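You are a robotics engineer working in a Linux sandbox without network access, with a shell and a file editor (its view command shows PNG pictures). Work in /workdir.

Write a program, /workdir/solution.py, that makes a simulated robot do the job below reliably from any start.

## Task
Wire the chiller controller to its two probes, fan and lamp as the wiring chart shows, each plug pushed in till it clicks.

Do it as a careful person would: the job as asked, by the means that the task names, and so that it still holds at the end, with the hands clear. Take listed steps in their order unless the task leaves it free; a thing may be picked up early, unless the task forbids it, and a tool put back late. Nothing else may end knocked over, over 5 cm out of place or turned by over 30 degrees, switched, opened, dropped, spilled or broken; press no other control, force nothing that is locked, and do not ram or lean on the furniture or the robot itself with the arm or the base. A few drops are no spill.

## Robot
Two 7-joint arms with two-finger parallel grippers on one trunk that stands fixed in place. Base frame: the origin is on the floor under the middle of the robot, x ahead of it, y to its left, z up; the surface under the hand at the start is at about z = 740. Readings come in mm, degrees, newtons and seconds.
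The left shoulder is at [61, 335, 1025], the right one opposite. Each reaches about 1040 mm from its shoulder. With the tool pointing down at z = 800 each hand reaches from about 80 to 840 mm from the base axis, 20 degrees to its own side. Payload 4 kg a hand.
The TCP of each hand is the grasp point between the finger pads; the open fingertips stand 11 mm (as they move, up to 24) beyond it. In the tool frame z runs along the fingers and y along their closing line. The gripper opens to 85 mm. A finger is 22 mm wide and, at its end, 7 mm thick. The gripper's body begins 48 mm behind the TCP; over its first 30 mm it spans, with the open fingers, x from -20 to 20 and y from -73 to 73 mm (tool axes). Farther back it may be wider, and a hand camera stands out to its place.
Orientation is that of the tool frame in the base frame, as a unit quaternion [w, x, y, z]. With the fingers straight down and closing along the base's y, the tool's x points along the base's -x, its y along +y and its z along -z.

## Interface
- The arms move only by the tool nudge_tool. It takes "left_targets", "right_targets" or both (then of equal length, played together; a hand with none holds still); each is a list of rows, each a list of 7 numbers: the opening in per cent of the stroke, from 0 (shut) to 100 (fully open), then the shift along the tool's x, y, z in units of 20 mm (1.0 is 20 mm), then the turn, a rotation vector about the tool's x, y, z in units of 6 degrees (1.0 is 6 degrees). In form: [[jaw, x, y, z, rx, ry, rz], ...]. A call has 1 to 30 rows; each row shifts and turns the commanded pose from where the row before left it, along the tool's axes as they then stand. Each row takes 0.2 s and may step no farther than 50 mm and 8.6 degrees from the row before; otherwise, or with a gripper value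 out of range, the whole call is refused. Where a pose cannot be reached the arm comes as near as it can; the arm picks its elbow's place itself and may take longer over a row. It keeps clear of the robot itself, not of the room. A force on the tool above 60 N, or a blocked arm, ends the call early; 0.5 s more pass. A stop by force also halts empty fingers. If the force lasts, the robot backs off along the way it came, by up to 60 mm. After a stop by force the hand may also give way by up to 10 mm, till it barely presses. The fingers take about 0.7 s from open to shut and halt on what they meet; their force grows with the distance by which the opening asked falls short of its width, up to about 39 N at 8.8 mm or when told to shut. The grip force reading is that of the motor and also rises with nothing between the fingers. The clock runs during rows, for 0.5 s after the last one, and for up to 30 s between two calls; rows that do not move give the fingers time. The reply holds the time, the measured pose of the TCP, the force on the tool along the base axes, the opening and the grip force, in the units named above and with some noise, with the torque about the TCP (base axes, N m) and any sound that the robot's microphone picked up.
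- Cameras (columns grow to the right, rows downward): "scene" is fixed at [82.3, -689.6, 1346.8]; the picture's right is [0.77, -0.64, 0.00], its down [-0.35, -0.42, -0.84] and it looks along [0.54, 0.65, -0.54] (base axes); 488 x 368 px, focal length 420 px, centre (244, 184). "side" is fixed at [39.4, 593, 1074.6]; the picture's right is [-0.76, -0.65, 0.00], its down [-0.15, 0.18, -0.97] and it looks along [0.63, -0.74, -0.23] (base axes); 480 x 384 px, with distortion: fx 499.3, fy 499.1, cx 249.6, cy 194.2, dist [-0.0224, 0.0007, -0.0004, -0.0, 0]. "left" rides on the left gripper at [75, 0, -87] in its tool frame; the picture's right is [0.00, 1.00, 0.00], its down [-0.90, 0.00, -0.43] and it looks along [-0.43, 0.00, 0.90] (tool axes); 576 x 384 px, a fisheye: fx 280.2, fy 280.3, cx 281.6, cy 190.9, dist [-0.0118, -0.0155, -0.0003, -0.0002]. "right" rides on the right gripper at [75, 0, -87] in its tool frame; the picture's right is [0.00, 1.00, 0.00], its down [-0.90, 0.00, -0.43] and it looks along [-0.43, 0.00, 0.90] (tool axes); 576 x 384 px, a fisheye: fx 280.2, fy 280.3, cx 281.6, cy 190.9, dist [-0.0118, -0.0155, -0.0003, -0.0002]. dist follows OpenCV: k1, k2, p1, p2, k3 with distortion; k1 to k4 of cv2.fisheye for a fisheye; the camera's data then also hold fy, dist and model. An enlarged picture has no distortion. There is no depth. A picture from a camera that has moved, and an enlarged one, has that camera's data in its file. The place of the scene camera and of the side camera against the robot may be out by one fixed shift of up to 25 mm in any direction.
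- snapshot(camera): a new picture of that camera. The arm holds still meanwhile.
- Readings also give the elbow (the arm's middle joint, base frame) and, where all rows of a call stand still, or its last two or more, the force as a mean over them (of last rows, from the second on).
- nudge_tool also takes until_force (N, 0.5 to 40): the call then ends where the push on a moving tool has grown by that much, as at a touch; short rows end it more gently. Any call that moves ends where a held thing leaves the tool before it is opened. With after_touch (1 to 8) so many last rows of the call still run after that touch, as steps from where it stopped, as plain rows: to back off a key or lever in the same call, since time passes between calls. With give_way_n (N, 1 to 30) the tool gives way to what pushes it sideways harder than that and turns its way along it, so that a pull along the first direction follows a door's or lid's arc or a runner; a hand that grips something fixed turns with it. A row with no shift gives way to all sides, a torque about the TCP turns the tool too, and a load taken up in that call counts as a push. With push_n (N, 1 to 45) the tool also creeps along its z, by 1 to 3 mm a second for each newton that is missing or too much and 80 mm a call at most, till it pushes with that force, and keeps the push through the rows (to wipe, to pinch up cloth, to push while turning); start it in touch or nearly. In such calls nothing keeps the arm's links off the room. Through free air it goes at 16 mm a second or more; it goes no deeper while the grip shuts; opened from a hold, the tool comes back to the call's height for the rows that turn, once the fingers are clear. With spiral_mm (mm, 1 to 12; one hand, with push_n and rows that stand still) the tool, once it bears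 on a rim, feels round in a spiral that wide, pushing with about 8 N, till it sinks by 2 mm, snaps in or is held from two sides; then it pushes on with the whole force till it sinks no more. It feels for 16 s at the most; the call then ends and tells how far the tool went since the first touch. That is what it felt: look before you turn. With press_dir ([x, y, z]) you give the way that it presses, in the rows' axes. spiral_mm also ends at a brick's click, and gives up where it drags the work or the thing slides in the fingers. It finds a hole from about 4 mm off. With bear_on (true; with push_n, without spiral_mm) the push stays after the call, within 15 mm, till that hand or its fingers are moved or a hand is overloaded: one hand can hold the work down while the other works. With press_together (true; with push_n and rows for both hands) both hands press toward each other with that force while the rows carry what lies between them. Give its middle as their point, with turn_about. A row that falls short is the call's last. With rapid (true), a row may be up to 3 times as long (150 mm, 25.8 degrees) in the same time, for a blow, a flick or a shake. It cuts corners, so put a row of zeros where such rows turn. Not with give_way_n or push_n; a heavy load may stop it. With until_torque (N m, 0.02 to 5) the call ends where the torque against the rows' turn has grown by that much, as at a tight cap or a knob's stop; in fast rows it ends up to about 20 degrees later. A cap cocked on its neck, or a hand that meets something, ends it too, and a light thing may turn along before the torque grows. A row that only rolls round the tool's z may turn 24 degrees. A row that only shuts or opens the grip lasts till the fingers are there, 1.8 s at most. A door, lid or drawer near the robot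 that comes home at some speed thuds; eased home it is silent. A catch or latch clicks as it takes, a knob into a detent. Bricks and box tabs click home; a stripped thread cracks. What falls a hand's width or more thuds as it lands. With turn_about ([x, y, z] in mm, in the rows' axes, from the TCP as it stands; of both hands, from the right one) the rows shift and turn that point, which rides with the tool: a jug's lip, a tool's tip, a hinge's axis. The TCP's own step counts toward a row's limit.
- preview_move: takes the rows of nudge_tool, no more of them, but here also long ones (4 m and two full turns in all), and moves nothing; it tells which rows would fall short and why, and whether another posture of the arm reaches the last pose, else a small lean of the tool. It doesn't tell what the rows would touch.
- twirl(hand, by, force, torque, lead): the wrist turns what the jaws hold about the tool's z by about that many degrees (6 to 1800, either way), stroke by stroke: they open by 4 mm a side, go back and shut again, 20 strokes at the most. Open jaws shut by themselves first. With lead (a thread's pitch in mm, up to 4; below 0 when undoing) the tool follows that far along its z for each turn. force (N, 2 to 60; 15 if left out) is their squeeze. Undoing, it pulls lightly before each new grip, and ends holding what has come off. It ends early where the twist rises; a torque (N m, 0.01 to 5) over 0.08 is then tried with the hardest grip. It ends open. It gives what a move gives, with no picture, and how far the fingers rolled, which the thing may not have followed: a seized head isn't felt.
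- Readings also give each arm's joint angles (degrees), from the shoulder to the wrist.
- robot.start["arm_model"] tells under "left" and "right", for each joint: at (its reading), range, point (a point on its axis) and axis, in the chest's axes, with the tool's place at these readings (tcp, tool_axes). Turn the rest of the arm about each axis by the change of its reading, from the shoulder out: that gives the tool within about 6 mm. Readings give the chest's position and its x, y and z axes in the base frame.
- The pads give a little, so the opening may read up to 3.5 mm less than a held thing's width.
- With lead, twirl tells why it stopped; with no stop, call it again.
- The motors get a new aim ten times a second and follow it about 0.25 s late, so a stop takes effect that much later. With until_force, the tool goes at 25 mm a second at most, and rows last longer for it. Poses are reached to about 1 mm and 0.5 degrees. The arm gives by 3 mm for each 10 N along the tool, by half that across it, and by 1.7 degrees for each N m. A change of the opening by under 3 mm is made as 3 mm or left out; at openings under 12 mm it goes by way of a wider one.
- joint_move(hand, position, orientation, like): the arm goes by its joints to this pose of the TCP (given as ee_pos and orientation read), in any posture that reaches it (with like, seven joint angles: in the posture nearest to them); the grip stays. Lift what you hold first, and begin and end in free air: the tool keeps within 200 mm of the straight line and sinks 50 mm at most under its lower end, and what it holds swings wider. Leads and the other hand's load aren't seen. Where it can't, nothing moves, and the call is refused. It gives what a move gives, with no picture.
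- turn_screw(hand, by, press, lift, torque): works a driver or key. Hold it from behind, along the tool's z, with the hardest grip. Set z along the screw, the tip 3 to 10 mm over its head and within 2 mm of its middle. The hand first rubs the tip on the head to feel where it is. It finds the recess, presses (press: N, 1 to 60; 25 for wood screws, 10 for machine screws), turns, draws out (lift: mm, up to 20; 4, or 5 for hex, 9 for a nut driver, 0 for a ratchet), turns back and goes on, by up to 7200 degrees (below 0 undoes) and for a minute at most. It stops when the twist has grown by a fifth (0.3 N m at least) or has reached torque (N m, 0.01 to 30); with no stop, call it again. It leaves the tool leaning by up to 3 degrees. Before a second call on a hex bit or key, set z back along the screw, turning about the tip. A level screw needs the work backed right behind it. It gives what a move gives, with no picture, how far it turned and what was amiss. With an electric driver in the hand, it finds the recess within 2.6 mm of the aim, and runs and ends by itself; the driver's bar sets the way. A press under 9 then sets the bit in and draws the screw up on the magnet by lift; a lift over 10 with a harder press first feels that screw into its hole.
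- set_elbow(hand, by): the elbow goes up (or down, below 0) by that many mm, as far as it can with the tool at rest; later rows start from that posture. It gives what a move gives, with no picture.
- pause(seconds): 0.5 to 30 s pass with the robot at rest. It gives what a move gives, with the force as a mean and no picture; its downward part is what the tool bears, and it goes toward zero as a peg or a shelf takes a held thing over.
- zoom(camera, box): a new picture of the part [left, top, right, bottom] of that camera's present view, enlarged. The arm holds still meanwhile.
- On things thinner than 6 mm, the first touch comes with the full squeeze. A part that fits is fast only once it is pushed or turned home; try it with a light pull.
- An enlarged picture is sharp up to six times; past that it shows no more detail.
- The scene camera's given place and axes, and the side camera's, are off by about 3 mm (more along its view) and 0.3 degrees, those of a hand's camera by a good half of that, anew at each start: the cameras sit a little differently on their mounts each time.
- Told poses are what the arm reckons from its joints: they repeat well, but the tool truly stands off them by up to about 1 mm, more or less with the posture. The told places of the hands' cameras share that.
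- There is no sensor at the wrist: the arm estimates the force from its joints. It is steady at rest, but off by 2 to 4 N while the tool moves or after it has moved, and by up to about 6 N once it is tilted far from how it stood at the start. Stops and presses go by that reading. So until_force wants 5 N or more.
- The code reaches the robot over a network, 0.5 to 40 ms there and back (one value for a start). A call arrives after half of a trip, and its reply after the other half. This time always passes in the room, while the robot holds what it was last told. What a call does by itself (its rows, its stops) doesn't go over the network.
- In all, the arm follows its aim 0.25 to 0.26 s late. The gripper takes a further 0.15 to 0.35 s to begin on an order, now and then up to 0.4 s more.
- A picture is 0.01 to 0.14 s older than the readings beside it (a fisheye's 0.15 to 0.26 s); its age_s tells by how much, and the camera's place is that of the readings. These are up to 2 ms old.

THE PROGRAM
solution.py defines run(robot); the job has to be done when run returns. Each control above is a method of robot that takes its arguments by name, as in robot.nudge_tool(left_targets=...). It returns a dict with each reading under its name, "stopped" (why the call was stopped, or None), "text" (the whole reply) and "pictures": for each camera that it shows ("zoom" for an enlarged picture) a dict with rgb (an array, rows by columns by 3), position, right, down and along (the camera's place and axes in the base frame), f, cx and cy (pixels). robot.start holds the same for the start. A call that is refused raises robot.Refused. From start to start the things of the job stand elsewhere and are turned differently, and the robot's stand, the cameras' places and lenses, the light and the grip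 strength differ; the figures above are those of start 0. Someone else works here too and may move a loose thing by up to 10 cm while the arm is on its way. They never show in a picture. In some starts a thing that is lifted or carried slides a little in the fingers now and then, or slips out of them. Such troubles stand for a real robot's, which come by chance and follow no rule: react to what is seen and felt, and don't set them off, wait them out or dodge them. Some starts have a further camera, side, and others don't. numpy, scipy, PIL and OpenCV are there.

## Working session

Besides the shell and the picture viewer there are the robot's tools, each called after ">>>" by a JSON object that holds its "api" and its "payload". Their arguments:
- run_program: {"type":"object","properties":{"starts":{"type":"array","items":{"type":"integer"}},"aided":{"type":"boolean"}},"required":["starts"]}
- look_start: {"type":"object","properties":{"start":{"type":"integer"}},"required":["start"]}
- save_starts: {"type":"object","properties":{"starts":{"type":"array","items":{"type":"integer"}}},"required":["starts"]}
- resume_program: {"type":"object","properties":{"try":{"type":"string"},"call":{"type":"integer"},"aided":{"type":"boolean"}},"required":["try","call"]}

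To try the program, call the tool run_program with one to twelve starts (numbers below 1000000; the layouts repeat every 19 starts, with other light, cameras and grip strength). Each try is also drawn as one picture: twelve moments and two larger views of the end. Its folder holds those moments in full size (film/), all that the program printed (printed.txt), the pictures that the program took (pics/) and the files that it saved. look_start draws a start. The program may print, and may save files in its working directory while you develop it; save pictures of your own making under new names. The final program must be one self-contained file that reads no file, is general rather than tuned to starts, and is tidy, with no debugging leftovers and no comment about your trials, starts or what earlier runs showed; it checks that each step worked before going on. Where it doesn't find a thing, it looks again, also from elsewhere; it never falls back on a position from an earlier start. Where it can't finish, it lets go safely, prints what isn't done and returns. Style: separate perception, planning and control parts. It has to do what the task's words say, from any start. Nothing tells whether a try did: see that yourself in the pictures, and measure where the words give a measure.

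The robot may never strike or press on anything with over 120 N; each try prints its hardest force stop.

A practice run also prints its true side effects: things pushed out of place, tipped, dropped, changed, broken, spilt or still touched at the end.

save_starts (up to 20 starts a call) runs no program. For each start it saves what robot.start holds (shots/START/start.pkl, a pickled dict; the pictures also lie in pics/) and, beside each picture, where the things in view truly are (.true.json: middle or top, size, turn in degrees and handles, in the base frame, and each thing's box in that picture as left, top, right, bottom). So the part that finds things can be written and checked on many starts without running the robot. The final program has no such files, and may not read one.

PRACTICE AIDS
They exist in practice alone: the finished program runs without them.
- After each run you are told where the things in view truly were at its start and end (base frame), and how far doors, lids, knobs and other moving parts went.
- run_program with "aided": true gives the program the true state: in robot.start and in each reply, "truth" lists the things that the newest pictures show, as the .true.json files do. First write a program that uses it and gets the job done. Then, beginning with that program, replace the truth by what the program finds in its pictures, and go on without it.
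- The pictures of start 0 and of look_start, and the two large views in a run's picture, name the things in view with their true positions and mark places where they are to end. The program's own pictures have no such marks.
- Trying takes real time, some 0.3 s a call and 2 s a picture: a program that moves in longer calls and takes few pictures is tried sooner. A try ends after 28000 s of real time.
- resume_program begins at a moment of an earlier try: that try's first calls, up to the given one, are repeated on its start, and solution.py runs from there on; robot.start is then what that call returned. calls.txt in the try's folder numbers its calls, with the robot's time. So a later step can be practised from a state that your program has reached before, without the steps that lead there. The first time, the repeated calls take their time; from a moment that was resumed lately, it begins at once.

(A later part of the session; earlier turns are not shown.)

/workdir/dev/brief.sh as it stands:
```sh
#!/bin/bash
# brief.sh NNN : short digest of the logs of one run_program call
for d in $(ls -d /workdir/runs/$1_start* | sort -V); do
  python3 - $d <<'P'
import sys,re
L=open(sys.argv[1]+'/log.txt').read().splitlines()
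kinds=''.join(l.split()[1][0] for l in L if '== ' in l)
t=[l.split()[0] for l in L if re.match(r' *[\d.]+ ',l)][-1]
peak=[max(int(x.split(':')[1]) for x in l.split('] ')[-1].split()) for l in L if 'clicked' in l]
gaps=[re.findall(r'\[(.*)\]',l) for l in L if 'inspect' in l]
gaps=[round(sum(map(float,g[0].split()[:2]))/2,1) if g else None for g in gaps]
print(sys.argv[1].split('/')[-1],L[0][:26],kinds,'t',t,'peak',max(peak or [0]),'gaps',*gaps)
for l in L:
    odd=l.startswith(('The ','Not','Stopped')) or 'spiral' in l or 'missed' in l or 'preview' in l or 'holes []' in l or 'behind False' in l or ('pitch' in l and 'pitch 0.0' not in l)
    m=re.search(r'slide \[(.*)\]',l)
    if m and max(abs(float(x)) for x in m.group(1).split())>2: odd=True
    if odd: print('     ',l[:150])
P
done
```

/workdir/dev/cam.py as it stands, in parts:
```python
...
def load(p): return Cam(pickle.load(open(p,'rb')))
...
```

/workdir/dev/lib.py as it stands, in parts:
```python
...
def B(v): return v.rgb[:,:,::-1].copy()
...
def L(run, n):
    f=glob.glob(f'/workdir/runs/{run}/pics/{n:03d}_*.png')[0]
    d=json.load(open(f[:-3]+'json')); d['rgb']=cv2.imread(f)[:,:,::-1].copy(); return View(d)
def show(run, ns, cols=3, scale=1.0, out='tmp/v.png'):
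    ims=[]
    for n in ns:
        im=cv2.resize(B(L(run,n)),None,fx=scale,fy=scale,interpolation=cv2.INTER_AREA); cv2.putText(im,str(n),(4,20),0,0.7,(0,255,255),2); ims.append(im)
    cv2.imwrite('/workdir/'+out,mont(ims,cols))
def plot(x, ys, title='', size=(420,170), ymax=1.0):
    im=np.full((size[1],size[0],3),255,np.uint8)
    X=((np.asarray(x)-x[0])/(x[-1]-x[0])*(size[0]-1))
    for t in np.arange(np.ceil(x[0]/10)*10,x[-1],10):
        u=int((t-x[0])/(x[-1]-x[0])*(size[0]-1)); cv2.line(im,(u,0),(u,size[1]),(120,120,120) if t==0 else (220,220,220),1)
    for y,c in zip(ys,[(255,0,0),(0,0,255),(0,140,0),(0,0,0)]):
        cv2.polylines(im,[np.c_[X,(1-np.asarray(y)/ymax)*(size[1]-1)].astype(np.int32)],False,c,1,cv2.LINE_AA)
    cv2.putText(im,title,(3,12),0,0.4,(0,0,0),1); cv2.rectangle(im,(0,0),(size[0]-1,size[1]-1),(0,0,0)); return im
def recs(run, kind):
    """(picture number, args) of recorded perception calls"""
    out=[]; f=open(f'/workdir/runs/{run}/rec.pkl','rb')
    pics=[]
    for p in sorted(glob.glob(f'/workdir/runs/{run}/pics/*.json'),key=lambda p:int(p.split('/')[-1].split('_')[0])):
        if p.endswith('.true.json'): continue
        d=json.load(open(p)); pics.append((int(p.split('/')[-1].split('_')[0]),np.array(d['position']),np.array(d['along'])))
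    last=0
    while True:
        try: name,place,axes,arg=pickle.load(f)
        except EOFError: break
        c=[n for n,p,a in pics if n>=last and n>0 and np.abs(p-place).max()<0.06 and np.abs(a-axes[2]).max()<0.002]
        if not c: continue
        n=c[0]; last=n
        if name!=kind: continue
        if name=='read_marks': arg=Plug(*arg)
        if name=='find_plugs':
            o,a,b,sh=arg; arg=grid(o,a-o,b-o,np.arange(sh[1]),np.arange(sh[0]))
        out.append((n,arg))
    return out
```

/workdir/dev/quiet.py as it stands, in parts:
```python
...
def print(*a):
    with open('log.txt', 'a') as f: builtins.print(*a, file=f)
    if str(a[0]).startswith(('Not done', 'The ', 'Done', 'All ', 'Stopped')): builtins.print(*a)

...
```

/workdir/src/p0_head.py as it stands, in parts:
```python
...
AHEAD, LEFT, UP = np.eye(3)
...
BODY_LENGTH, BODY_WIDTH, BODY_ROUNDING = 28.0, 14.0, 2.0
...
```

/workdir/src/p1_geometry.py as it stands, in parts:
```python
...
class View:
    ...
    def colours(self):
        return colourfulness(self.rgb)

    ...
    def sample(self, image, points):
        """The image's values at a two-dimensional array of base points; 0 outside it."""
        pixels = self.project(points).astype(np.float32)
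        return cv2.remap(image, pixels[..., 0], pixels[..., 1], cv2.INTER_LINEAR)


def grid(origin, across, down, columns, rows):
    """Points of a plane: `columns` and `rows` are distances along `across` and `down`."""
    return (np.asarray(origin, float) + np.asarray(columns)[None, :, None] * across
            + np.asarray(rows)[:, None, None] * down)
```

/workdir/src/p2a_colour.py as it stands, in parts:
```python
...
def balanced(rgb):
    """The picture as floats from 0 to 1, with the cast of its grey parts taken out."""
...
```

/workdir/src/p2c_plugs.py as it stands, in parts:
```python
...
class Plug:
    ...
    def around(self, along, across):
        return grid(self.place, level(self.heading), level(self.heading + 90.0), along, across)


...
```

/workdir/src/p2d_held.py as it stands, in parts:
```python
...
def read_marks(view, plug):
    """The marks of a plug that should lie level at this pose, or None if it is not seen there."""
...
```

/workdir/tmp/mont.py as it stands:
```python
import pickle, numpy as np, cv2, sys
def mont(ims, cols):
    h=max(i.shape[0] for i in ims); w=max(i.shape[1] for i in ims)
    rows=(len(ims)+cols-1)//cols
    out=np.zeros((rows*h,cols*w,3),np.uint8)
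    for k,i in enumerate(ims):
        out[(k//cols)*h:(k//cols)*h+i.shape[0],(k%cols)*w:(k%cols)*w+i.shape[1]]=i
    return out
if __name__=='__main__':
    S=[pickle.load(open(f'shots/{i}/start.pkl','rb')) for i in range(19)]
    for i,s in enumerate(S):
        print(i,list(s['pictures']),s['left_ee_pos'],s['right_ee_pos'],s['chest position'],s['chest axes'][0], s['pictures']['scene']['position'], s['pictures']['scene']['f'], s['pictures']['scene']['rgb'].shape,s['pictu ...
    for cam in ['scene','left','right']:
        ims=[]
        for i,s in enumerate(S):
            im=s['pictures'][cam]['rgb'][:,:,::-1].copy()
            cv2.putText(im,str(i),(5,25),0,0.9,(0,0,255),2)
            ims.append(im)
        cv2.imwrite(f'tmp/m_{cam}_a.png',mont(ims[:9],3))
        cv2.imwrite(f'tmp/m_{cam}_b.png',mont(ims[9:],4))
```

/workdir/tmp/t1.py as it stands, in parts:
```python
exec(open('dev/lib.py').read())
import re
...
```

>>> {"api": "run_program", "payload": {"starts": [11,12,13,14,17,7]}}

```text
start 11: the program ran to its end; ended at 726 s after 660 calls; force stops 0; side effects: none; picture: runs/014_start11/film.png
truly, at the start (base frame, mm): green lead middle [345.0, -153.0, 743.0]; green plug middle [296.0, 99.0, 747.0], turned -81.0 degrees; green plug middle [386.0, -406.0, 747.0], turned -90.0 degrees; blue lead middle [324.0, -16.0, 744.0]; blue plug middle [301.0, 235.0, 747.0], turned -100.0 degrees; blue plug middle [322.0, -267.0, 747.0], turned -149.0 degrees; red lead middle [448.0, -115.0, 743.0]; red plug middle [463.0, 141.0, 747.0], turned -99.0 degrees; red plug middle [430.0, -372.0, 747.0], turned -88.0 degrees; yellow lead middle [424.0, 31.0, 743.0]; yellow plug middle [386.0, 285.0, 747.0], turned -83.0 degrees;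 yellow plug middle [463.0, -223.0, 747.0], turned -81.0 degrees; wiring chart middle [785.0, 105.0, 873.0], turned -78.0 degrees
truly, at the end (base frame, mm): green lead middle [318.0, 71.0, 749.0]; green plug middle [374.0, 197.0, 747.0], turned -163.0 degrees; green plug middle [509.0, 24.0, 776.0], turned -88.0 degrees; blue lead middle [384.0, 54.0, 756.0]; blue plug middle [509.0, 180.0, 776.0], turned -91.0 degrees; blue plug middle [508.0, -72.0, 776.0], turned 178.0 degrees; red lead middle [386.0, -59.0, 755.0]; red plug middle [509.0, 72.0, 776.0], turned 59.0 degrees; red plug middle [509.0, -180.0, 776.0], turned -167.0 degrees; yellow lead middle [392.0, -139.0, 754.0]; yellow plug middle [509.0, -24.0, 776.0], turned -28.0 degrees; yellow plug middle [509.0, -290.0, 776.0], turned 16.0 degrees; valve ball middle [468.0, -520.0, 766.0], turned 90.0 degrees; valve ball middle [518.0, -520.0, 766.0], turned 90.0 degrees; valve body middle [393.0, -559.0, 768.0], turned -90.0 degrees
The blue plug for COIL PROBE: the plug is not seen between the fingers.
The blue plug for COIL PROBE: the plug is not seen between the fingers.
The blue plug for COIL PROBE: the plug is not seen between the fingers.
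Not done: the green plug for AIR PROBE

start 12: the program ran to its end; ended at 713 s after 624 calls; force stops 0; side effects: none; picture: runs/014_start12/film.png
truly, at the start (base frame, mm): green lead middle [295.0, -32.0, 743.0]; green plug middle [311.0, 225.0, 747.0], turned -100.0 degrees; green plug middle [278.0, -288.0, 747.0], turned -101.0 degrees; blue lead middle [349.0, 97.0, 743.0]; blue plug middle [351.0, 354.0, 747.0], turned -107.0 degrees; blue plug middle [345.0, -160.0, 747.0], turned -85.0 degrees; red lead middle [422.0, -49.0, 743.0]; red plug middle [403.0, 207.0, 747.0], turned -87.0 degrees; red plug middle [440.0, -305.0, 747.0], turned -79.0 degrees; yellow lead middle [449.0, 36.0, 743.0]; yellow plug middle [409.0, 290.0, 747.0], turned -79.0 degrees; yellow plug middle [490.0, -218.0, 747.0], turned -85.0 degrees
truly, at the end (base frame, mm): green lead middle [346.0, 66.0, 744.0]; green plug middle [434.0, 306.0, 747.0], turned -168.0 degrees; green plug middle [313.0, -186.0, 747.0], turned 87.0 degrees; blue lead middle [365.0, 34.0, 743.0]; blue plug middle [363.0, 277.0, 747.0], turned -81.0 degrees; blue plug middle [343.0, -204.0, 747.0], turned -77.0 degrees; red lead middle [384.0, -5.0, 755.0]; red plug middle [509.0, 122.0, 776.0], turned 25.0 degrees; red plug middle [508.0, -130.0, 776.0], turned -160.0 degrees; yellow lead middle [387.0, -105.0, 756.0]; yellow plug middle [509.0, 26.0, 776.0], turned 129.0 degrees; yellow plug middle [509.0, -240.0, 776.0], turned -125.0 degrees; valve ball middle [468.0, -470.0, 766.0], turned 90.0 degrees; valve ball middle [518.0, -470.0, 766.0], turned 90.0 degrees; valve body middle [393.0, -509.0, 768.0], turned -90.0 degrees
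The red plug for PORT 1: the plug is not seen between the fingers.
The yellow plug for PORT 3: the plug is not seen between the fingers.
The red plug for PORT 1: the plug is not seen between the fingers.
The blue plug for COIL PROBE: the plug is not seen between the fingers.
The yellow plug for PORT 3: the plug is not seen between the fingers.
The blue plug for COIL PROBE: the plug is not seen between the fingers.
The yellow plug for PORT 3: the plug is not seen between the fingers.
The blue plug for COIL PROBE: the plug is not seen between the fingers.
The yellow plug for PORT 3: the plug is too near the boxes.
The green plug for AIR PROBE: the grip missed.
Not done: the green plug for AIR PROBE, the blue plug for COIL PROBE, the green plug for PORT 2, the blue plug for PORT 4

start 13: the program ran to its end; ended at 301 s after 276 calls; force stops 0; side effects: none; picture: runs/014_start13/film.png
truly, at the start (base frame, mm): green lead middle [323.0, -135.0, 744.0]; green plug middle [349.0, 120.0, 747.0], turned -100.0 degrees; green plug middle [317.0, -392.0, 747.0], turned -107.0 degrees; blue lead middle [322.0, -44.0, 743.0]; blue plug middle [310.0, 212.0, 747.0], turned -123.0 degrees; blue plug middle [339.0, -300.0, 747.0], turned -80.0 degrees; red lead middle [485.0, -80.0, 744.0]; red plug middle [482.0, 176.0, 747.0], turned -62.0 degrees; red plug middle [490.0, -337.0, 747.0], turned -99.0 degrees; yellow lead middle [447.0, -102.0, 743.0]; yellow plug middle [449.0, 155.0, 747.0], turned -94.0 degrees; yellow plug middle [445.0, -359.0, 747.0], turned -87.0 degrees
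truly, at the end (base frame, mm): green lead middle [418.0, 60.0, 757.0]; green plug middle [508.0, 240.0, 776.0], turned 104.0 degrees; green plug middle [509.0, -26.0, 776.0], turned -155.0 degrees; blue lead middle [394.0, 13.0, 759.0]; blue plug middle [509.0, 130.0, 776.0], turned 89.0 degrees; blue plug middle [509.0, -122.0, 776.0], turned 161.0 degrees; red lead middle [423.0, -94.0, 751.0]; red plug middle [509.0, 22.0, 776.0], turned -88.0 degrees; red plug middle [482.0, -325.0, 747.0], turned -150.0 degrees; yellow lead middle [389.0, -197.0, 753.0]; yellow plug middle [509.0, -74.0, 776.0], turned -85.0 degrees; yellow plug middle [509.0, -340.0, 776.0], turned 110.0 degrees; valve ball middle [468.0, -570.0, 766.0], turned 90.0 degrees; valve ball middle [518.0, -570.0, 766.0], turned 90.0 degrees; valve body middle [393.0, -609.0, 768.0], turned -90.0 degrees
Not done: the red plug for CASE FAN

start 14: the program ran to its end; ended at 275 s after 254 calls; force stops 0; side effects: none; picture: runs/014_start14/film.png
truly, at the start (base frame, mm): green lead middle [353.0, -57.0, 743.0]; green plug middle [354.0, 200.0, 747.0], turned -96.0 degrees; green plug middle [353.0, -314.0, 747.0], turned -97.0 degrees; blue lead middle [399.0, 64.0, 743.0]; blue plug middle [392.0, 321.0, 747.0], turned -105.0 degrees; blue plug middle [404.0, -193.0, 747.0], turned -83.0 degrees; red lead middle [530.0, -79.0, 743.0]; red plug middle [532.0, 178.0, 747.0], turned -95.0 degrees; red plug middle [526.0, -336.0, 747.0], turned -85.0 degrees; yellow lead middle [465.0, -44.0, 743.0]; yellow plug middle [470.0, 213.0, 747.0], turned -94.0 degrees; yellow plug middle [459.0, -301.0, 747.0], turned -88.0 degrees; wiring chart middle [803.0, 137.0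, 873.0], turned -83.0 degrees
truly, at the end (base frame, mm): green lead middle [435.0, 158.0, 755.0]; green plug middle [559.0, 290.0, 776.0], turned 73.0 degrees; green plug middle [559.0, 24.0, 776.0], turned -121.0 degrees; blue lead middle [434.0, 58.0, 756.0]; blue plug middle [559.0, 180.0, 776.0], turned 88.0 degrees; blue plug middle [559.0, -72.0, 776.0], turned 87.0 degrees; red lead middle [440.0, -70.0, 755.0]; red plug middle [559.0, 72.0, 776.0], turned 72.0 degrees; red plug middle [559.0, -180.0, 776.0], turned 104.0 degrees; yellow lead middle [436.0, -157.0, 754.0]; yellow plug middle [559.0, -24.0, 776.0], turned 81.0 degrees; yellow plug middle [558.0, -290.0, 776.0], turned 151.0 degrees; valve ball middle [518.0, -520.0, 766.0], turned 90.0 degrees; valve ball middle [568.0, -520.0, 766.0], turned 90.0 degrees; valve body middle [443.0, -559.0, 768.0], turned -90.0 degrees; wiring chart middle [803.0, 137.0, 873.0], turned -83.0 degrees
Done: all eight plugs are home.

start 17: the program ran to its end; ended at 317 s after 294 calls; force stops 1, the hardest at 60 N; side effects: none; picture: runs/014_start17/film.png
truly, at the start (base frame, mm): green lead middle [343.0, -65.0, 743.0]; green plug middle [355.0, 191.0, 747.0], turned -101.0 degrees; green plug middle [356.0, -322.0, 747.0], turned 155.0 degrees; blue lead middle [349.0, 30.0, 743.0]; blue plug middle [329.0, 286.0, 747.0], turned -60.0 degrees; blue plug middle [367.0, -226.0, 747.0], turned -80.0 degrees; red lead middle [488.0, -118.0, 743.0]; red plug middle [515.0, 138.0, 747.0], turned -101.0 degrees; red plug middle [460.0, -373.0, 747.0], turned -91.0 degrees; yellow lead middle [526.0, 65.0, 743.0]; yellow plug middle [515.0, 321.0, 747.0], turned -91.0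 degrees; yellow plug middle [537.0, -192.0, 747.0], turned -84.0 degrees
truly, at the end (base frame, mm): green lead middle [465.0, 115.0, 765.0]; green plug middle [559.0, 290.0, 776.0], turned -76.0 degrees; green plug middle [559.0, 24.0, 776.0], turned -83.0 degrees; blue lead middle [457.0, 94.0, 756.0]; blue plug middle [559.0, 180.0, 776.0], turned 77.0 degrees; blue plug middle [559.0, -72.0, 776.0], turned 94.0 degrees; red lead middle [435.0, -65.0, 754.0]; red plug middle [559.0, 72.0, 776.0], turned -124.0 degrees; red plug middle [559.0, -180.0, 776.0], turned -173.0 degrees; yellow lead middle [436.0, -151.0, 754.0]; yellow plug middle [558.0, -24.0, 776.0], turned 48.0 degrees; yellow plug middle [559.0, -290.0, 776.0], turned -93.0 degrees; valve ball middle [518.0, -520.0, 766.0], turned 90.0 degrees; valve ball middle [568.0, -520.0, 766.0], turned 90.0 degrees; valve body middle [443.0, -559.0, 768.0], turned -90.0 degrees; wiring chart middle [818.0, -118.0, 873.0], turned -104.0 degrees
The blue plug for COIL PROBE: the plug is not seen between the fingers.
Done: all eight plugs are home.

start 7: the program ran to its end; ended at 448 s after 559 calls; force stops 0; side effects: none; picture: runs/014_start7/film.png
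truly, at the start (base frame, mm): green lead middle [246.0, 101.0, 743.0]; green plug middle [235.0, 358.0, 747.0], turned -94.0 degrees; green plug middle [257.0, -156.0, 747.0], turned -94.0 degrees; blue lead middle [311.0, 148.0, 743.0]; blue plug middle [309.0, 405.0, 747.0], turned -108.0 degrees; blue plug middle [312.0, -109.0, 747.0], turned -73.0 degrees; red lead middle [355.0, 46.0, 743.0]; red plug middle [338.0, 302.0, 747.0], turned -74.0 degrees; red plug middle [372.0, -211.0, 747.0], turned -78.0 degrees; yellow lead middle [368.0, 14.0, 744.0]; yellow plug middle [383.0, 251.0, 747.0], turned -113.0 degrees; yellow plug middle [315.0, -229.0, 747.0], turned -126.0 degrees; wiring chart middle [734.0, 137.0, 873.0], turned -84.0 degrees
truly, at the end (base frame, mm): green lead middle [251.0, 177.0, 748.0]; green plug middle [237.0, 358.0, 747.0], turned -29.0 degrees; green plug middle [459.0, 124.0, 776.0], turned 179.0 degrees; blue lead middle [333.0, 156.0, 756.0]; blue plug middle [458.0, 280.0, 776.0], turned -14.0 degrees; blue plug middle [459.0, 28.0, 776.0], turned 63.0 degrees; red lead middle [343.0, 27.0, 756.0]; red plug middle [459.0, 172.0, 776.0], turned -22.0 degrees; red plug middle [459.0, -80.0, 776.0], turned 152.0 degrees; yellow lead middle [343.0, -35.0, 757.0]; yellow plug middle [459.0, 76.0, 776.0], turned -58.0 degrees; yellow plug middle [458.0, -190.0, 776.0], turned -119.0 degrees; valve ball middle [418.0, -420.0, 766.0], turned 90.0 degrees; valve ball middle [468.0, -420.0, 766.0], turned 90.0 degrees; valve body middle [343.0, -459.0, 768.0], turned -90.0 degrees
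The blue plug for PORT 4: the plug is not seen between the fingers.
Not done: the green plug for AIR PROBE
```

```bash
cd /workdir && dev/brief.sh 014 | grep -v preview | cut -c1-170 | awk 'NR<90'
```

```text
014_start7 face 464.7 middle 98.9 [(' cccccssssssscssscc t 445.4 peak 21 gaps None
       312.4    marks None None pitch None width 13.9
      The blue plug for PORT 4: the plug is not seen between the fingers.
         missed ['left'] []
         missed ['left'] []
      Not done: the green plug for AIR PROBE
014_start11 face 514.8 middle -0.8 [(' rrcrrccccccssscsscsssssssssssscsssss t 717.9 peak 24 gaps None None None
        49.0    marks [-2.2 -1.8  2. ] -1.4 pitch 6.5 width 14.0
        49.0    holes [array([-1. ,  0.1]), array([-12.3,   3.8])] slide [-1.5 -1.2  2.2]
       187.1    marks None None pitch None width 14.0
      The blue plug for COIL PROBE: the plug is not seen between the fingers.
       204.5    marks None None pitch None width 14.0
      The blue plug for COIL PROBE: the plug is not seen between the fingers.
       222.2    marks None None pitch None width 14.0
      The blue plug for COIL PROBE: the plug is not seen between the fingers.
       590.8    marks [ 3.8  3.9 -0.2] 1.1 pitch -4.7 width 14.0
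       594.1    marks [4.  3.8 0. ] 0.9 pitch -4.7 width 14.0
       602.4    spiral 10.9 at [-19.1   0.1   2.2] stopped in row 2 (left hand): it sank and bears again, or is held from two sides; the commanded pose is n
      Not done: the green plug for AIR PROBE
014_start12 face 510.5 middle 51.5 [(' rccccrccscrccsrsscsssssssssssrccssss t 711.5 peak 17 gaps None None None None None None None None None None
        19.9    rake behind False heel [-7.3  1.8  6.5]
         missed ['right'] []
        64.9    marks None None pitch None width 14.1
      The red plug for PORT 1: the plug is not seen between the fingers.
        83.1    marks None None pitch None width 14.1
      The yellow plug for PORT 3: the plug is not seen between the fingers.
         missed ['left'] ['left hand out of reach, approached as far as the arm can: row 12 (row 12: joint 7 at its end (1 is at the shoulder); short by 11.
         missed ['left'] ['left hand out of reach, approached as far as the arm can: row 1 (row 1: joint 7 at its end (1 is at the shoulder); short by 12.0 
       102.3    marks None None pitch None width 14.1
      The red plug for PORT 1: the plug is not seen between the fingers.
       117.1    rake behind False heel [-6.5  2.6  6.6]
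         missed ['right'] []
       135.6    marks None None pitch None width 14.1
      The blue plug for COIL PROBE: the plug is not seen between the fingers.
       153.2    marks None None pitch None width 14.1
      The yellow plug for PORT 3: the plug is not seen between the fingers.
         missed ['left'] ['left hand out of reach, approached as far as the arm can: row 12 (row 12: joint 7 at its end (1 is at the shoulder); short by 11.
         missed ['left'] ['left hand out of reach, approached as far as the arm can: row 1 (row 1: joint 7 at its end (1 is at the shoulder); short by 11.0 
       216.3    rake behind False heel [-4.5  3.   6.7]
         missed ['right'] []
       233.5    marks None None pitch None width 14.1
      The blue plug for COIL PROBE: the plug is not seen between the fingers.
       251.0    marks None None pitch None width 14.1
      The yellow plug for PORT 3: the plug is not seen between the fingers.
         missed ['left'] ['left hand out of reach, approached as far as the arm can: row 12 (row 12: joint 7 at its end (1 is at the shoulder); short by 10.
         missed ['left'] ['left hand out of reach, approached as far as the arm can: row 1 (row 1: joint 7 at its end (1 is at the shoulder); short by 12.0 
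       287.6    rake behind False heel [-0.8  3.4  6.5]
         missed ['right'] []
       345.1    marks None None pitch None width 14.1
      The blue plug for COIL PROBE: the plug is not seen between the fingers.
      The yellow plug for PORT 3: the plug is too near the boxes.
         missed ['left'] ['left hand out of reach, approached as far as the arm can: row 13 (row 13: joint 7 at its end (1 is at the shoulder); short by 10.
         missed ['left'] ['left hand out of reach, approached as far as the arm can: row 1 (row 1: joint 1, 7 at its end (1 is at the shoulder); short by 11
         missed ['right'] ['left hand out of reach, approached as far as the arm can: row 1 (row 1: joint 3, 7 at its end (1 is at the shoulder); short by 3
         missed ['left'] []
       570.3    rake behind False heel [6.3 3.7 6.8]
         missed ['right'] []
      The green plug for AIR PROBE: the grip missed.
         missed ['left'] ['left hand out of reach, approached as far as the arm can: row 9 (row 9: joint 1, 7 at its end (1 is at the shoulder); short by 11
         missed ['left'] ['left hand out of reach, approached as far as the arm can: row 1 (row 1: joint 1, 7 at its end (1 is at the shoulder); short by 11
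      Not done: the green plug for AIR PROBE, the blue plug for COIL PROBE, the green plug for PORT 2, the blue plug for PORT 4
014_start13 face 513.2 middle -50.1 [( rrrrrccccrccc t 298.9 peak 24 gaps
        14.4    rake behind False heel [-5.3  2.4  6.6]
         missed ['right'] []
        27.9    rake behind False heel [ 0.  -3.3  6.5]
         missed ['left'] []
        41.1    rake behind False heel [-3.2  2.6  6.8]
         missed ['right'] []
        65.9    rake behind False heel [-2.8  3.9  6.6]
         missed ['right'] []
       193.0    rake behind False heel [10.3 -1.   6.6]
         missed ['left'] []
       271.8    marks [5.9 5.5 0.4] 0.5 pitch -6.9 width 14.7
       271.8    holes [array([4.5, 2. ])] slide [ 0.6 -0.8 -7. ]
       280.8    spiral 6.7 at [-23.3   0.9   3.9] stopped in row 2 (left hand): it sank and bears again, or is held from two sides; the commanded pose is no
      Not done: the red plug for CASE FAN
014_start14 face 566.7 middle -2.9 [(' rrcccccccc t 273.8 peak 17 gaps 0.7 0.2 0.4 0.4 1.2 1.4 1.9 3.0
        15.5    rake behind False heel [ 6.8 -3.3  5.6]
         missed ['left'] []
       105.3    marks [-1.8 -1.2  1. ] -1.4 pitch 4.5 width 14.0
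       112.7    spiral 14.7 at [-15.3  -0.3   2.1] stopped in row 2 (left hand): it sank and bears again, or is held from two sides; the commanded pose is n
014_start17 face 562.3 middle -1.2 [(' rrrccccccrccc t 315.2 peak 21 gaps None -0.2 1.4 1.1 2.0 0.1 -0.8 0.4 -1.6
        26.2    rake behind False heel [-3.8  3.3  6.1]
         missed ['right'] []
        53.9    marks None None pitch None width 14.0
      The blue plug for COIL PROBE: the plug is not seen between the fingers.
       214.5    rake behind False heel [-1.9  1.9  6.3]
```

```bash
cd /workdir && cat > tmp/t2.py <<'E'
exec(open('dev/lib.py').read())
ims=[]
for run in ['014_start7','014_start11','014_start12','014_start17']:
    k=0
    for n,plug in recs(run,'read_marks'):
        v=L(run,n)
        if abs(plug.place[2]-776)>3 and read_marks(v,plug) is None:
            k+=1
            if k>3 or (run=='014_start11' and k>1): continue
            im=cv2.resize(B(v),(300,300),interpolation=cv2.INTER_AREA); cv2.putText(im,f'{run[9:]}:{n}',(4,20),0,0.6,(0,255,255),2); ims.append(im)
            along, across = np.arange(-55.0, 40.0, 0.2), np.arange(-14.0, 14.1, 0.2)
            pts=plug.around(along, across) + UP * BODY_WIDTH / 2
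            st=v.sample(v.colours[plug.colour],pts); top=v.sample(np.ptp(balanced(v.rgb), axis=2), pts)*(st>0.2)
            ims.append(np.vstack([plot(along,[top[np.abs(across)<1.5].mean(0),st[np.abs(across)<1.5].mean(0)],'',(220,150)),plot(across,[top[:,np.abs(along+5)<4].mean(1),st[:,np.abs(along+5)<4].mean(1)],'',(220,150))]))
ims=[np.hstack(ims[i:i+2]) for i in range(0,len(ims),2)]
cv2.imwrite('tmp/v.png',mont(ims,3))
E
python3 tmp/t2.py && echo ok
```

```text
ok
```

View /workdir/tmp/v.png

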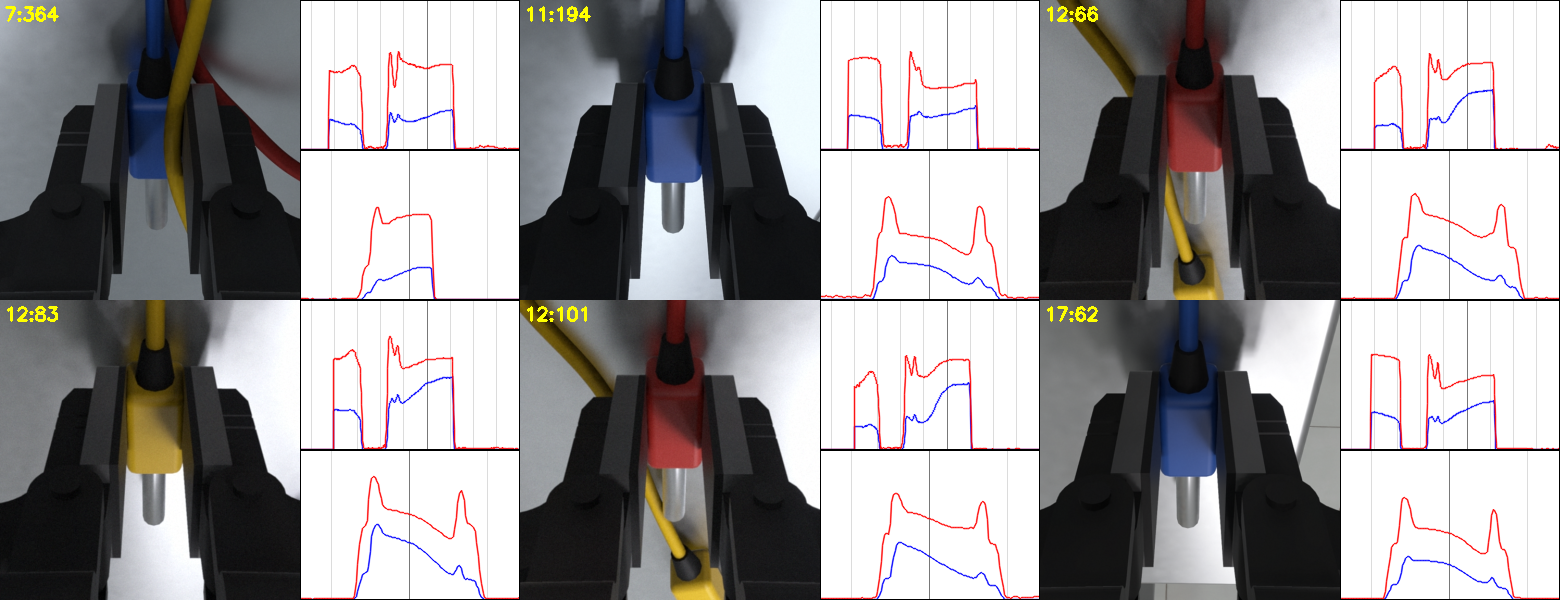

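```bash
cd /workdir && f(){ grep " see \|== \|^The\|inspect" runs/$1/log.txt | sed 's/Plug(colour=//; s/place=array//; s/np.float64//g; s/\([0-9]\.[0-9]\)[0-9]*/\1/g' | cut -c1-170; }; echo 11; f 014_start11 | sed -n '15,52p'; echo 13; f 014_start13 | sed -n '1,40p'; echo 7;  f 014_start7 | sed -n '9,26p'; grep preview runs/014_start7/log.txt | cut -c1-260 | sed -n '1,3p'
```

```text
11
 149.6 see b(211,231,100) b(194,-262,-87) y(92,-196,-66) g(217,88,98) g(129,-398,-79)
       == connect blue PORT 4 right 0.0 0.0 2.6 
 178.4 see b(208,237,101) y(94,-198,-58) g(217,88,91) g(131,-400,-79)
       == connect blue COIL PROBE left 0.0 0.0 2.6 
The blue plug for COIL PROBE: the plug is not seen between the fingers.
 194.0 inspect COIL PROBE None None
 195.6 see b(208,236,101) y(92,-198,-56) g(218,88,90) g(130,-399,-80)
       == connect blue COIL PROBE left 0.0 0.0 2.6 
The blue plug for COIL PROBE: the plug is not seen between the fingers.
 211.8 inspect COIL PROBE None None
 213.4 see b(210,236,101) y(92,-197,-59) g(218,89,91) g(130,-399,-80)
       == connect blue COIL PROBE left 0.0 0.0 2.6 
The blue plug for COIL PROBE: the plug is not seen between the fingers.
 229.2 inspect COIL PROBE None None
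 230.8 see b(211,236,102) y(92,-197,-59) g(218,89,91) g(130,-399,-81)
       == shift blue COIL PROBE left 0.0 0.0 2.6 'blue', ([317.8  , 235.5, 747.        ]), heading=(102.5))
 249.4 see b(196,237,95) y(92,-198,-60) g(218,89,90) g(129,-399,-80)
       == shift blue COIL PROBE left -24.0 0.0 2.6 'blue', ([317.8  , 188.5, 747.        ]), heading=(95.0))
 268.5 see y(92,-198,-57) b(201,192,62) g(218,88,93) g(129,-399,-80)
       == shift yellow SHELF LAMP right 33.0 0.0 2.6 'yellow', ([ 429.8  , -246.4,  747.        ]), heading=(-56.6))
 285.5 see y(83,-248,-57) b(201,192,62) g(218,89,95) g(129,-399,-79)
       == connect yellow SHELF LAMP right 0.0 0.0 2.6 
 312.5 see b(201,193,60) g(217,88,95) g(130,-399,-78)
       == shift blue COIL PROBE left 33.0 0.0 2.6 'blue', ([349.8  , 224.5, 747.        ]), heading=(60.0))
 329.4 see b(164,224,59) g(217,88,93) g(130,-399,-81)
       == shift blue COIL PROBE left -45.0 0.0 2.6 'blue', ([317.8  , 191.0, 747.        ]), heading=(59.0))
 346.4 see b(196,190,58) g(217,88,94) g(130,-398,-81)
       == connect blue COIL PROBE left 0.0 0.0 2.6 
 373.9 see g(216,89,98) g(130,-399,-79)
       == shift green AIR PROBE left 0.0 0.0 2.6 'green', ([317.8  , 152.6, 747.        ]), heading=(97.5))
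 392.9 see g(196,152,97) g(140,-339,-77)
       == shift green PORT 2 right 0.0 0.0 2.6 'green', ([ 381.8  , -291.4,  747.        ]), heading=(-76.6))
 410.4 see g(197,173,68) g(132,-294,-77)
       == shift green AIR PROBE left -24.0 0.0 2.6 'green', ([317.8  , 124.2, 747.        ]), heading=(68.4))
 428.0 see g(125,-309,-54) g(196,124,65)
       == shift green PORT 2 right -24.0 0.0 2.6 'green', ([ 349.8  , -278.1,  747.        ]), heading=(-54.1))
 444.6 see g(164,-282,-52) g(197,128,52)
       == shift green AIR PROBE left 33.0 0.0 2.6 'green', ([333.8  , 174.9, 747.        ]), heading=(51.5))
13
   9.2 see b(175,-240,-87) r(30,217,87) b(203,252,86) y(62,195,91) r(23,-277,-90) y(68,-299,-90) g(165,160,82) g(196,-333,-88)
       == rake red CASE FAN right 0.0 0.0 2.6 
  22.7 see b(175,-240,-87) r(30,216,84) b(203,252,87) y(62,194,91) r(26,-277,-92) y(95,-298,-97) g(165,159,80) g(196,-332,-88)
       == rake red PORT 1 left 0.0 0.0 2.6 
  36.0 see b(175,-240,-88) r(53,217,95) b(203,253,87) y(83,194,94) r(26,-276,-92) y(95,-297,-98) g(166,160,80) g(197,-332,-91)
       == rake red CASE FAN right 0.0 0.0 2.6 
  49.0 see b(176,-240,-88) r(52,216,97) b(202,252,86) y(82,194,96) r(29,-276,-91) y(95,-298,-98) g(165,159,81) g(197,-333,-89)
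       == rake red PORT 1 left 0.0 0.0 2.6 
  60.7 see b(175,-240,-86) b(203,252,86) y(90,195,107) r(29,-276,-93) y(95,-297,-99) g(166,159,82) g(196,-333,-89)
       == rake red CASE FAN right 0.0 0.0 2.6 
  73.9 see b(175,-240,-88) b(203,252,86) y(90,193,105) r(36,-277,-95) y(95,-297,-98) g(165,159,81) g(196,-333,-90)
       == connect green AIR PROBE left 0.0 0.0 2.6 
 103.5 see b(175,-240,-88) b(202,254,96) y(91,194,107) r(36,-276,-96) y(95,-297,-97) g(198,-107,-87)
       == connect green PORT 2 right 0.0 0.0 5.6 
 133.7 see b(176,-240,-88) b(201,254,97) y(90,194,107) r(36,-277,-95) y(95,-298,-99)
       == connect blue PORT 4 right 0.0 0.0 2.6 
 161.8 see b(203,252,61) y(89,193,105) r(37,-277,-92) y(96,-298,-98)
       == connect blue COIL PROBE left 0.0 0.0 2.6 
 187.7 see y(91,193,104) r(35,-277,-94) y(94,-298,-98)
       == rake yellow PORT 3 left 0.0 0.0 2.6 
 200.0 see r(83,212,105) y(115,189,105) r(36,-277,-94) y(94,-298,-99)
       == connect yellow SHELF LAMP right 0.0 0.0 2.6 
 227.9 see r(83,211,105) r(36,-276,-96) y(124,117,72)
       == connect yellow PORT 3 left 0.0 0.0 2.6 
 257.3 see r(83,211,109) r(36,-276,-93)
       == connect red PORT 1 left 0.0 0.0 5.6 
 293.2 see r(34,-265,-74)
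 295.0 see r(34,-266,-77)
 296.9 see r(34,-264,-80) b(-3,-42,-4) g(-4,-10,5) y(-3,12,-5) g(-3,67,-5)
 298.9 see r(34,-263,-76)
7
 141.3 see g(208,-243,-87) g(225,247,94) b(152,293,88)
       == connect green PORT 2 right 0.0 0.0 2.6 
 173.0 see g(230,249,59) b(152,293,90)
       == shift blue COIL PROBE left 0.0 0.0 2.6 'blue', ([315.6, 392.2, 747.       ]), heading=(90.0))
 191.8 see g(230,249,60) b(146,291,89)
       == shift blue COIL PROBE left -24.0 0.0 2.6 'blue', ([315.6 , 341.7, 747.        ]), heading=(89.1))
 211.3 see b(146,246,73) g(230,249,58)
       == shift blue COIL PROBE left 33.0 0.0 2.6 'blue', ([315.6 , 392.4, 747.        ]), heading=(72.6))
 229.5 see g(230,249,58) b(146,291,72)
       == shift blue COIL PROBE left 0.0 0.0 2.6 'blue', ([315.6 , 389.6, 747.        ]), heading=(72.5))
 247.3 see g(229,249,60) b(146,288,73)
       == shift blue COIL PROBE left 0.0 0.0 2.6 'blue', ([315.6 , 387.0, 747.        ]), heading=(73.3))
 265.4 see g(229,250,58) b(146,286,71)
       == shift blue COIL PROBE left 0.0 0.0 2.6 'blue', ([315.6 , 385.1, 747.        ]), heading=(70.9))
 283.2 see g(229,249,58) b(146,284,70)
       == shift blue COIL PROBE left 0.0 0.0 2.6 'blue', ([315.6 , 382.4, 747.        ]), heading=(70.0))
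 301.7 see g(229,249,58) b(145,280,65)
 304.5 see b(157,-195,-71) g(229,250,58) b(144,281,68)
   preview: left hand would fall short: row 7, 8, 9 (row 7: joint 4, 7 at its end (1 is at the shoulder); short by 3.0 mm and 4.0 degrees; another posture of the arm reaches the last pose)
   preview: left hand would fall short: row 3, 4, 5, 6, 7, 8, 9, 10, 11, 12 (row 3: joint 4 at its end (1 is at the shoulder); short by 40.0 mm and 0.0 degrees; another posture of the arm reaches the last pose)
   preview: left hand would fall short: row 2, 3, 4, 5, 6, 7, 8 (row 2: joint 4 at its end (1 is at the shoulder); short by 4.0 mm and 1.0 degrees; another posture of the arm reaches the last pose)
```

```bash
cd /workdir
awk '/373.9 see/,/410.4 see/' runs/014_start11/log.txt | grep "preview\|==" | cut -c1-230; echo; awk '/ 83.1 /,/ 102.3 /' runs/014_start12/log.txt | cut -c1-220; python3 -c "
import pickle
s=pickle.load(open('shots/7/start.pkl','rb'))
m=s['arm_model']
for h in ('left','right'):
  print(h, {k:v for k,v in m[h].items() if k!='joints'})
  for j in m[h].get('joints',[]): print('  ',j)
" | cut -c1-250
```

```text
   preview: left hand would fall short: row 10, 11, 12 (row 10: joint 3, 7 at its end (1 is at the shoulder); short by 21.0 mm and 1.0 degrees; another posture of the arm reaches the last pose)
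   preview: left hand would fall short: row 1, 2, 3, 4, 5, 6, 7, 8 (row 1: joint 3, 7 at its end (1 is at the shoulder); short by 90.0 mm and 0.0 degrees; another posture of the arm reaches the last pose)
       == shift green AIR PROBE left 0.0 0.0 2.6 Plug(colour='green', place=array([317.803355  , 152.62541789, 747.        ]), heading=np.float64(97.5))
   preview: left hand would fall short: row 9, 10, 11, 12 (row 9: joint 3, 7 at its end (1 is at the shoulder); short by 5.0 mm and 1.0 degrees; another posture of the arm reaches the last pose)
   preview: left hand would fall short: row 1, 2, 3, 4, 5, 6, 7 (row 1: joint 3, 7 at its end (1 is at the shoulder); short by 92.0 mm and 0.0 degrees; another posture of the arm reaches the last pose)
       == shift green PORT 2 right 0.0 0.0 2.6 Plug(colour='green', place=array([ 381.803355  , -291.42900147,  747.        ]), heading=np.float64(-76.69999999999999))

  83.1    width 14.1 off [-0.6 -0.2  0.5] F [-0.9  0.2  1.2]
  83.1    marks None None pitch None width 14.1
The yellow plug for PORT 3: the plug is not seen between the fingers.
   missed ['left'] ['left hand out of reach, approached as far as the arm can: row 12 (row 12: joint 7 at its end (1 is at the shoulder); short by 11.0 mm and 6.0 degrees)']
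   missed ['left'] ['left hand out of reach, approached as far as the arm can: row 1 (row 1: joint 7 at its end (1 is at the shoulder); short by 12.0 mm and 7.0 degrees)']
  90.5 inspect PORT 3 None None
  94.0 see y(103,228,98) y(24,-259,-84) b(167,-201,-92) g(201,164,88) b(161,293,88) r(108,142,81) g(233,-330,-97)
       == connect red PORT 1 left 0.0 0.0 5.6 
  98.1    close look [ 0.1 -1.6] -0.8
 102.3    width 14.1 off [ 0.3 -0.   0.9] F [-0.9  1.1  1. ]
left {'at': [26.05, 19.55, 53.88, 89.57, -16.05, 78.99, -150.58], 'range': [[-175.0, 175.0], [-126.0, 126.0], [-175.0, 175.0], [2.0, 145.0], [-175.0, 175.0], [-117.0, 117.0], [-175.0, 175.0]], 'point': [[60.0, 330.0, -128.4], [62.4, 334.8, 0.0], [128
right {'at': [39.24, 17.53, -5.9, 81.95, 1.78, 80.6, 134.8], 'range': [[-175.0, 175.0], [-126.0, 126.0], [-175.0, 175.0], [2.0, 145.0], [-175.0, 175.0], [-117.0, 117.0], [-175.0, 175.0]], 'point': [[60.0, -330.0, -128.4], [63.4, -334.2, 0.0], [116.5,
```

```bash
cd /workdir && python3 -c "
import pickle,numpy as np
np.set_printoptions(precision=2,suppress=True,linewidth=200)
s=pickle.load(open('shots/7/start.pkl','rb'))
m=s['arm_model']
print([k for k in s if k!='pictures'])
for k,v in m['left'].items(): print(k, np.array(v).tolist() if k not in ('range',) else '')
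print(s['left_ee_pos'], s['left_elbow'], s['left_joint angles'] if 'left_joint angles' in s else '', s.get('chest position'), s.get('chest axes'))
"; grep -m3 "left_joint" -r runs/014_start12/calls.txt | cut -c1-200; head -5 runs/014_start12/calls.txt; ls runs/014_start12
```

```text
['stopped', 'text', 't', 'left_ee_pos', 'left_orientation', 'left_ft_force', 'left_wrist_torque', 'left_grip_width', 'left_finger_force', 'left_joint angles', 'left_elbow', 'right_ee_pos', 'right_orientation', 'right_ft_force', 'right_wrist_torque', 'right_grip_width', 'right_finger_force', 'right_joint angles', 'right_elbow', 'chest position', 'chest axes', 'arm_model']
at [26.05, 19.55, 53.88, 89.57, -16.05, 78.99, -150.58]
range 
point [[60.0, 330.0, -128.4], [62.4, 334.8, 0.0], [128.4, 309.6, 198.2], [194.4, 273.2, 394.8], [375.5, 367.9, 353.4], [466.3, 418.6, 333.3], [466.6, 418.4, 165.8]]
axis [[0.0, 0.0, -1.0], [0.4392, 0.8984, 0.0], [0.3007, -0.147, 0.9423], [-0.425, 0.8639, 0.2703], [0.8561, 0.4806, -0.1901], [-0.4898, 0.8719, -0.0011], [0.0013, -0.0005, -1.0]]
slides [False, False, False, False, False, False, False]
tcp [466.8, 418.3, 23.8]
tool_axes [[-1.0, 0.0016, -0.0013], [0.0016, 1.0, -0.0005], [0.0013, -0.0005, -1.0]]
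[466.5, 418.2, 1048.5] [193.8, 272.7, 1420.1] [26.1, 19.6, 53.9, 89.6, -16.0, 79.0, -150.6] [0.1, 0.1, 1024.8] [[1.0, 0.0, 0.0], [0.0, 1.0, 0.0], [0.0, 0.0, 1.0]]
1 2.0 s joint_move
2 6.2 s joint_move
3 7.9 s nudge_tool
4 7.9 s zoom
5 8.1 s zoom
calls.txt
film
film.png
log.txt
pics
printed.txt
rec.pkl
solution.py
```

```bash
cd /workdir && cat > tmp/t3.py <<'E'
exec(open('dev/lib.py').read())
run='014_start13'
R=[(n,g) for n,g in recs(run,'find_plugs') if g.shape[1]>200]
print([n for n,_ in R])
def top(v,c,half=90,z=747+4):
    g=grid([c[0]+half*0.7,c[1]+half,z],-LEFT,-AHEAD,np.arange(0,2*half,0.45),np.arange(0,1.5*half,0.45))
    return v.sample(B(v),g)
ims=[top(L(run,R[i][0]),(450,150)) for i in (0,6,8,18)]+[top(L(run,R[i][0]),(450,-320)) for i in (1,9,-7,-1)]
cv2.imwrite('tmp/v.png',mont(ims,4))
E
python3 tmp/t3.py
```

```text
[13, 14, 27, 28, 42, 43, 56, 57, 69, 70, 83, 84, 113, 114, 144, 145, 172, 173, 200, 201, 213, 214, 240, 241, 270, 271, 300, 301, 303, 304, 306, 307, 309, 310]
```

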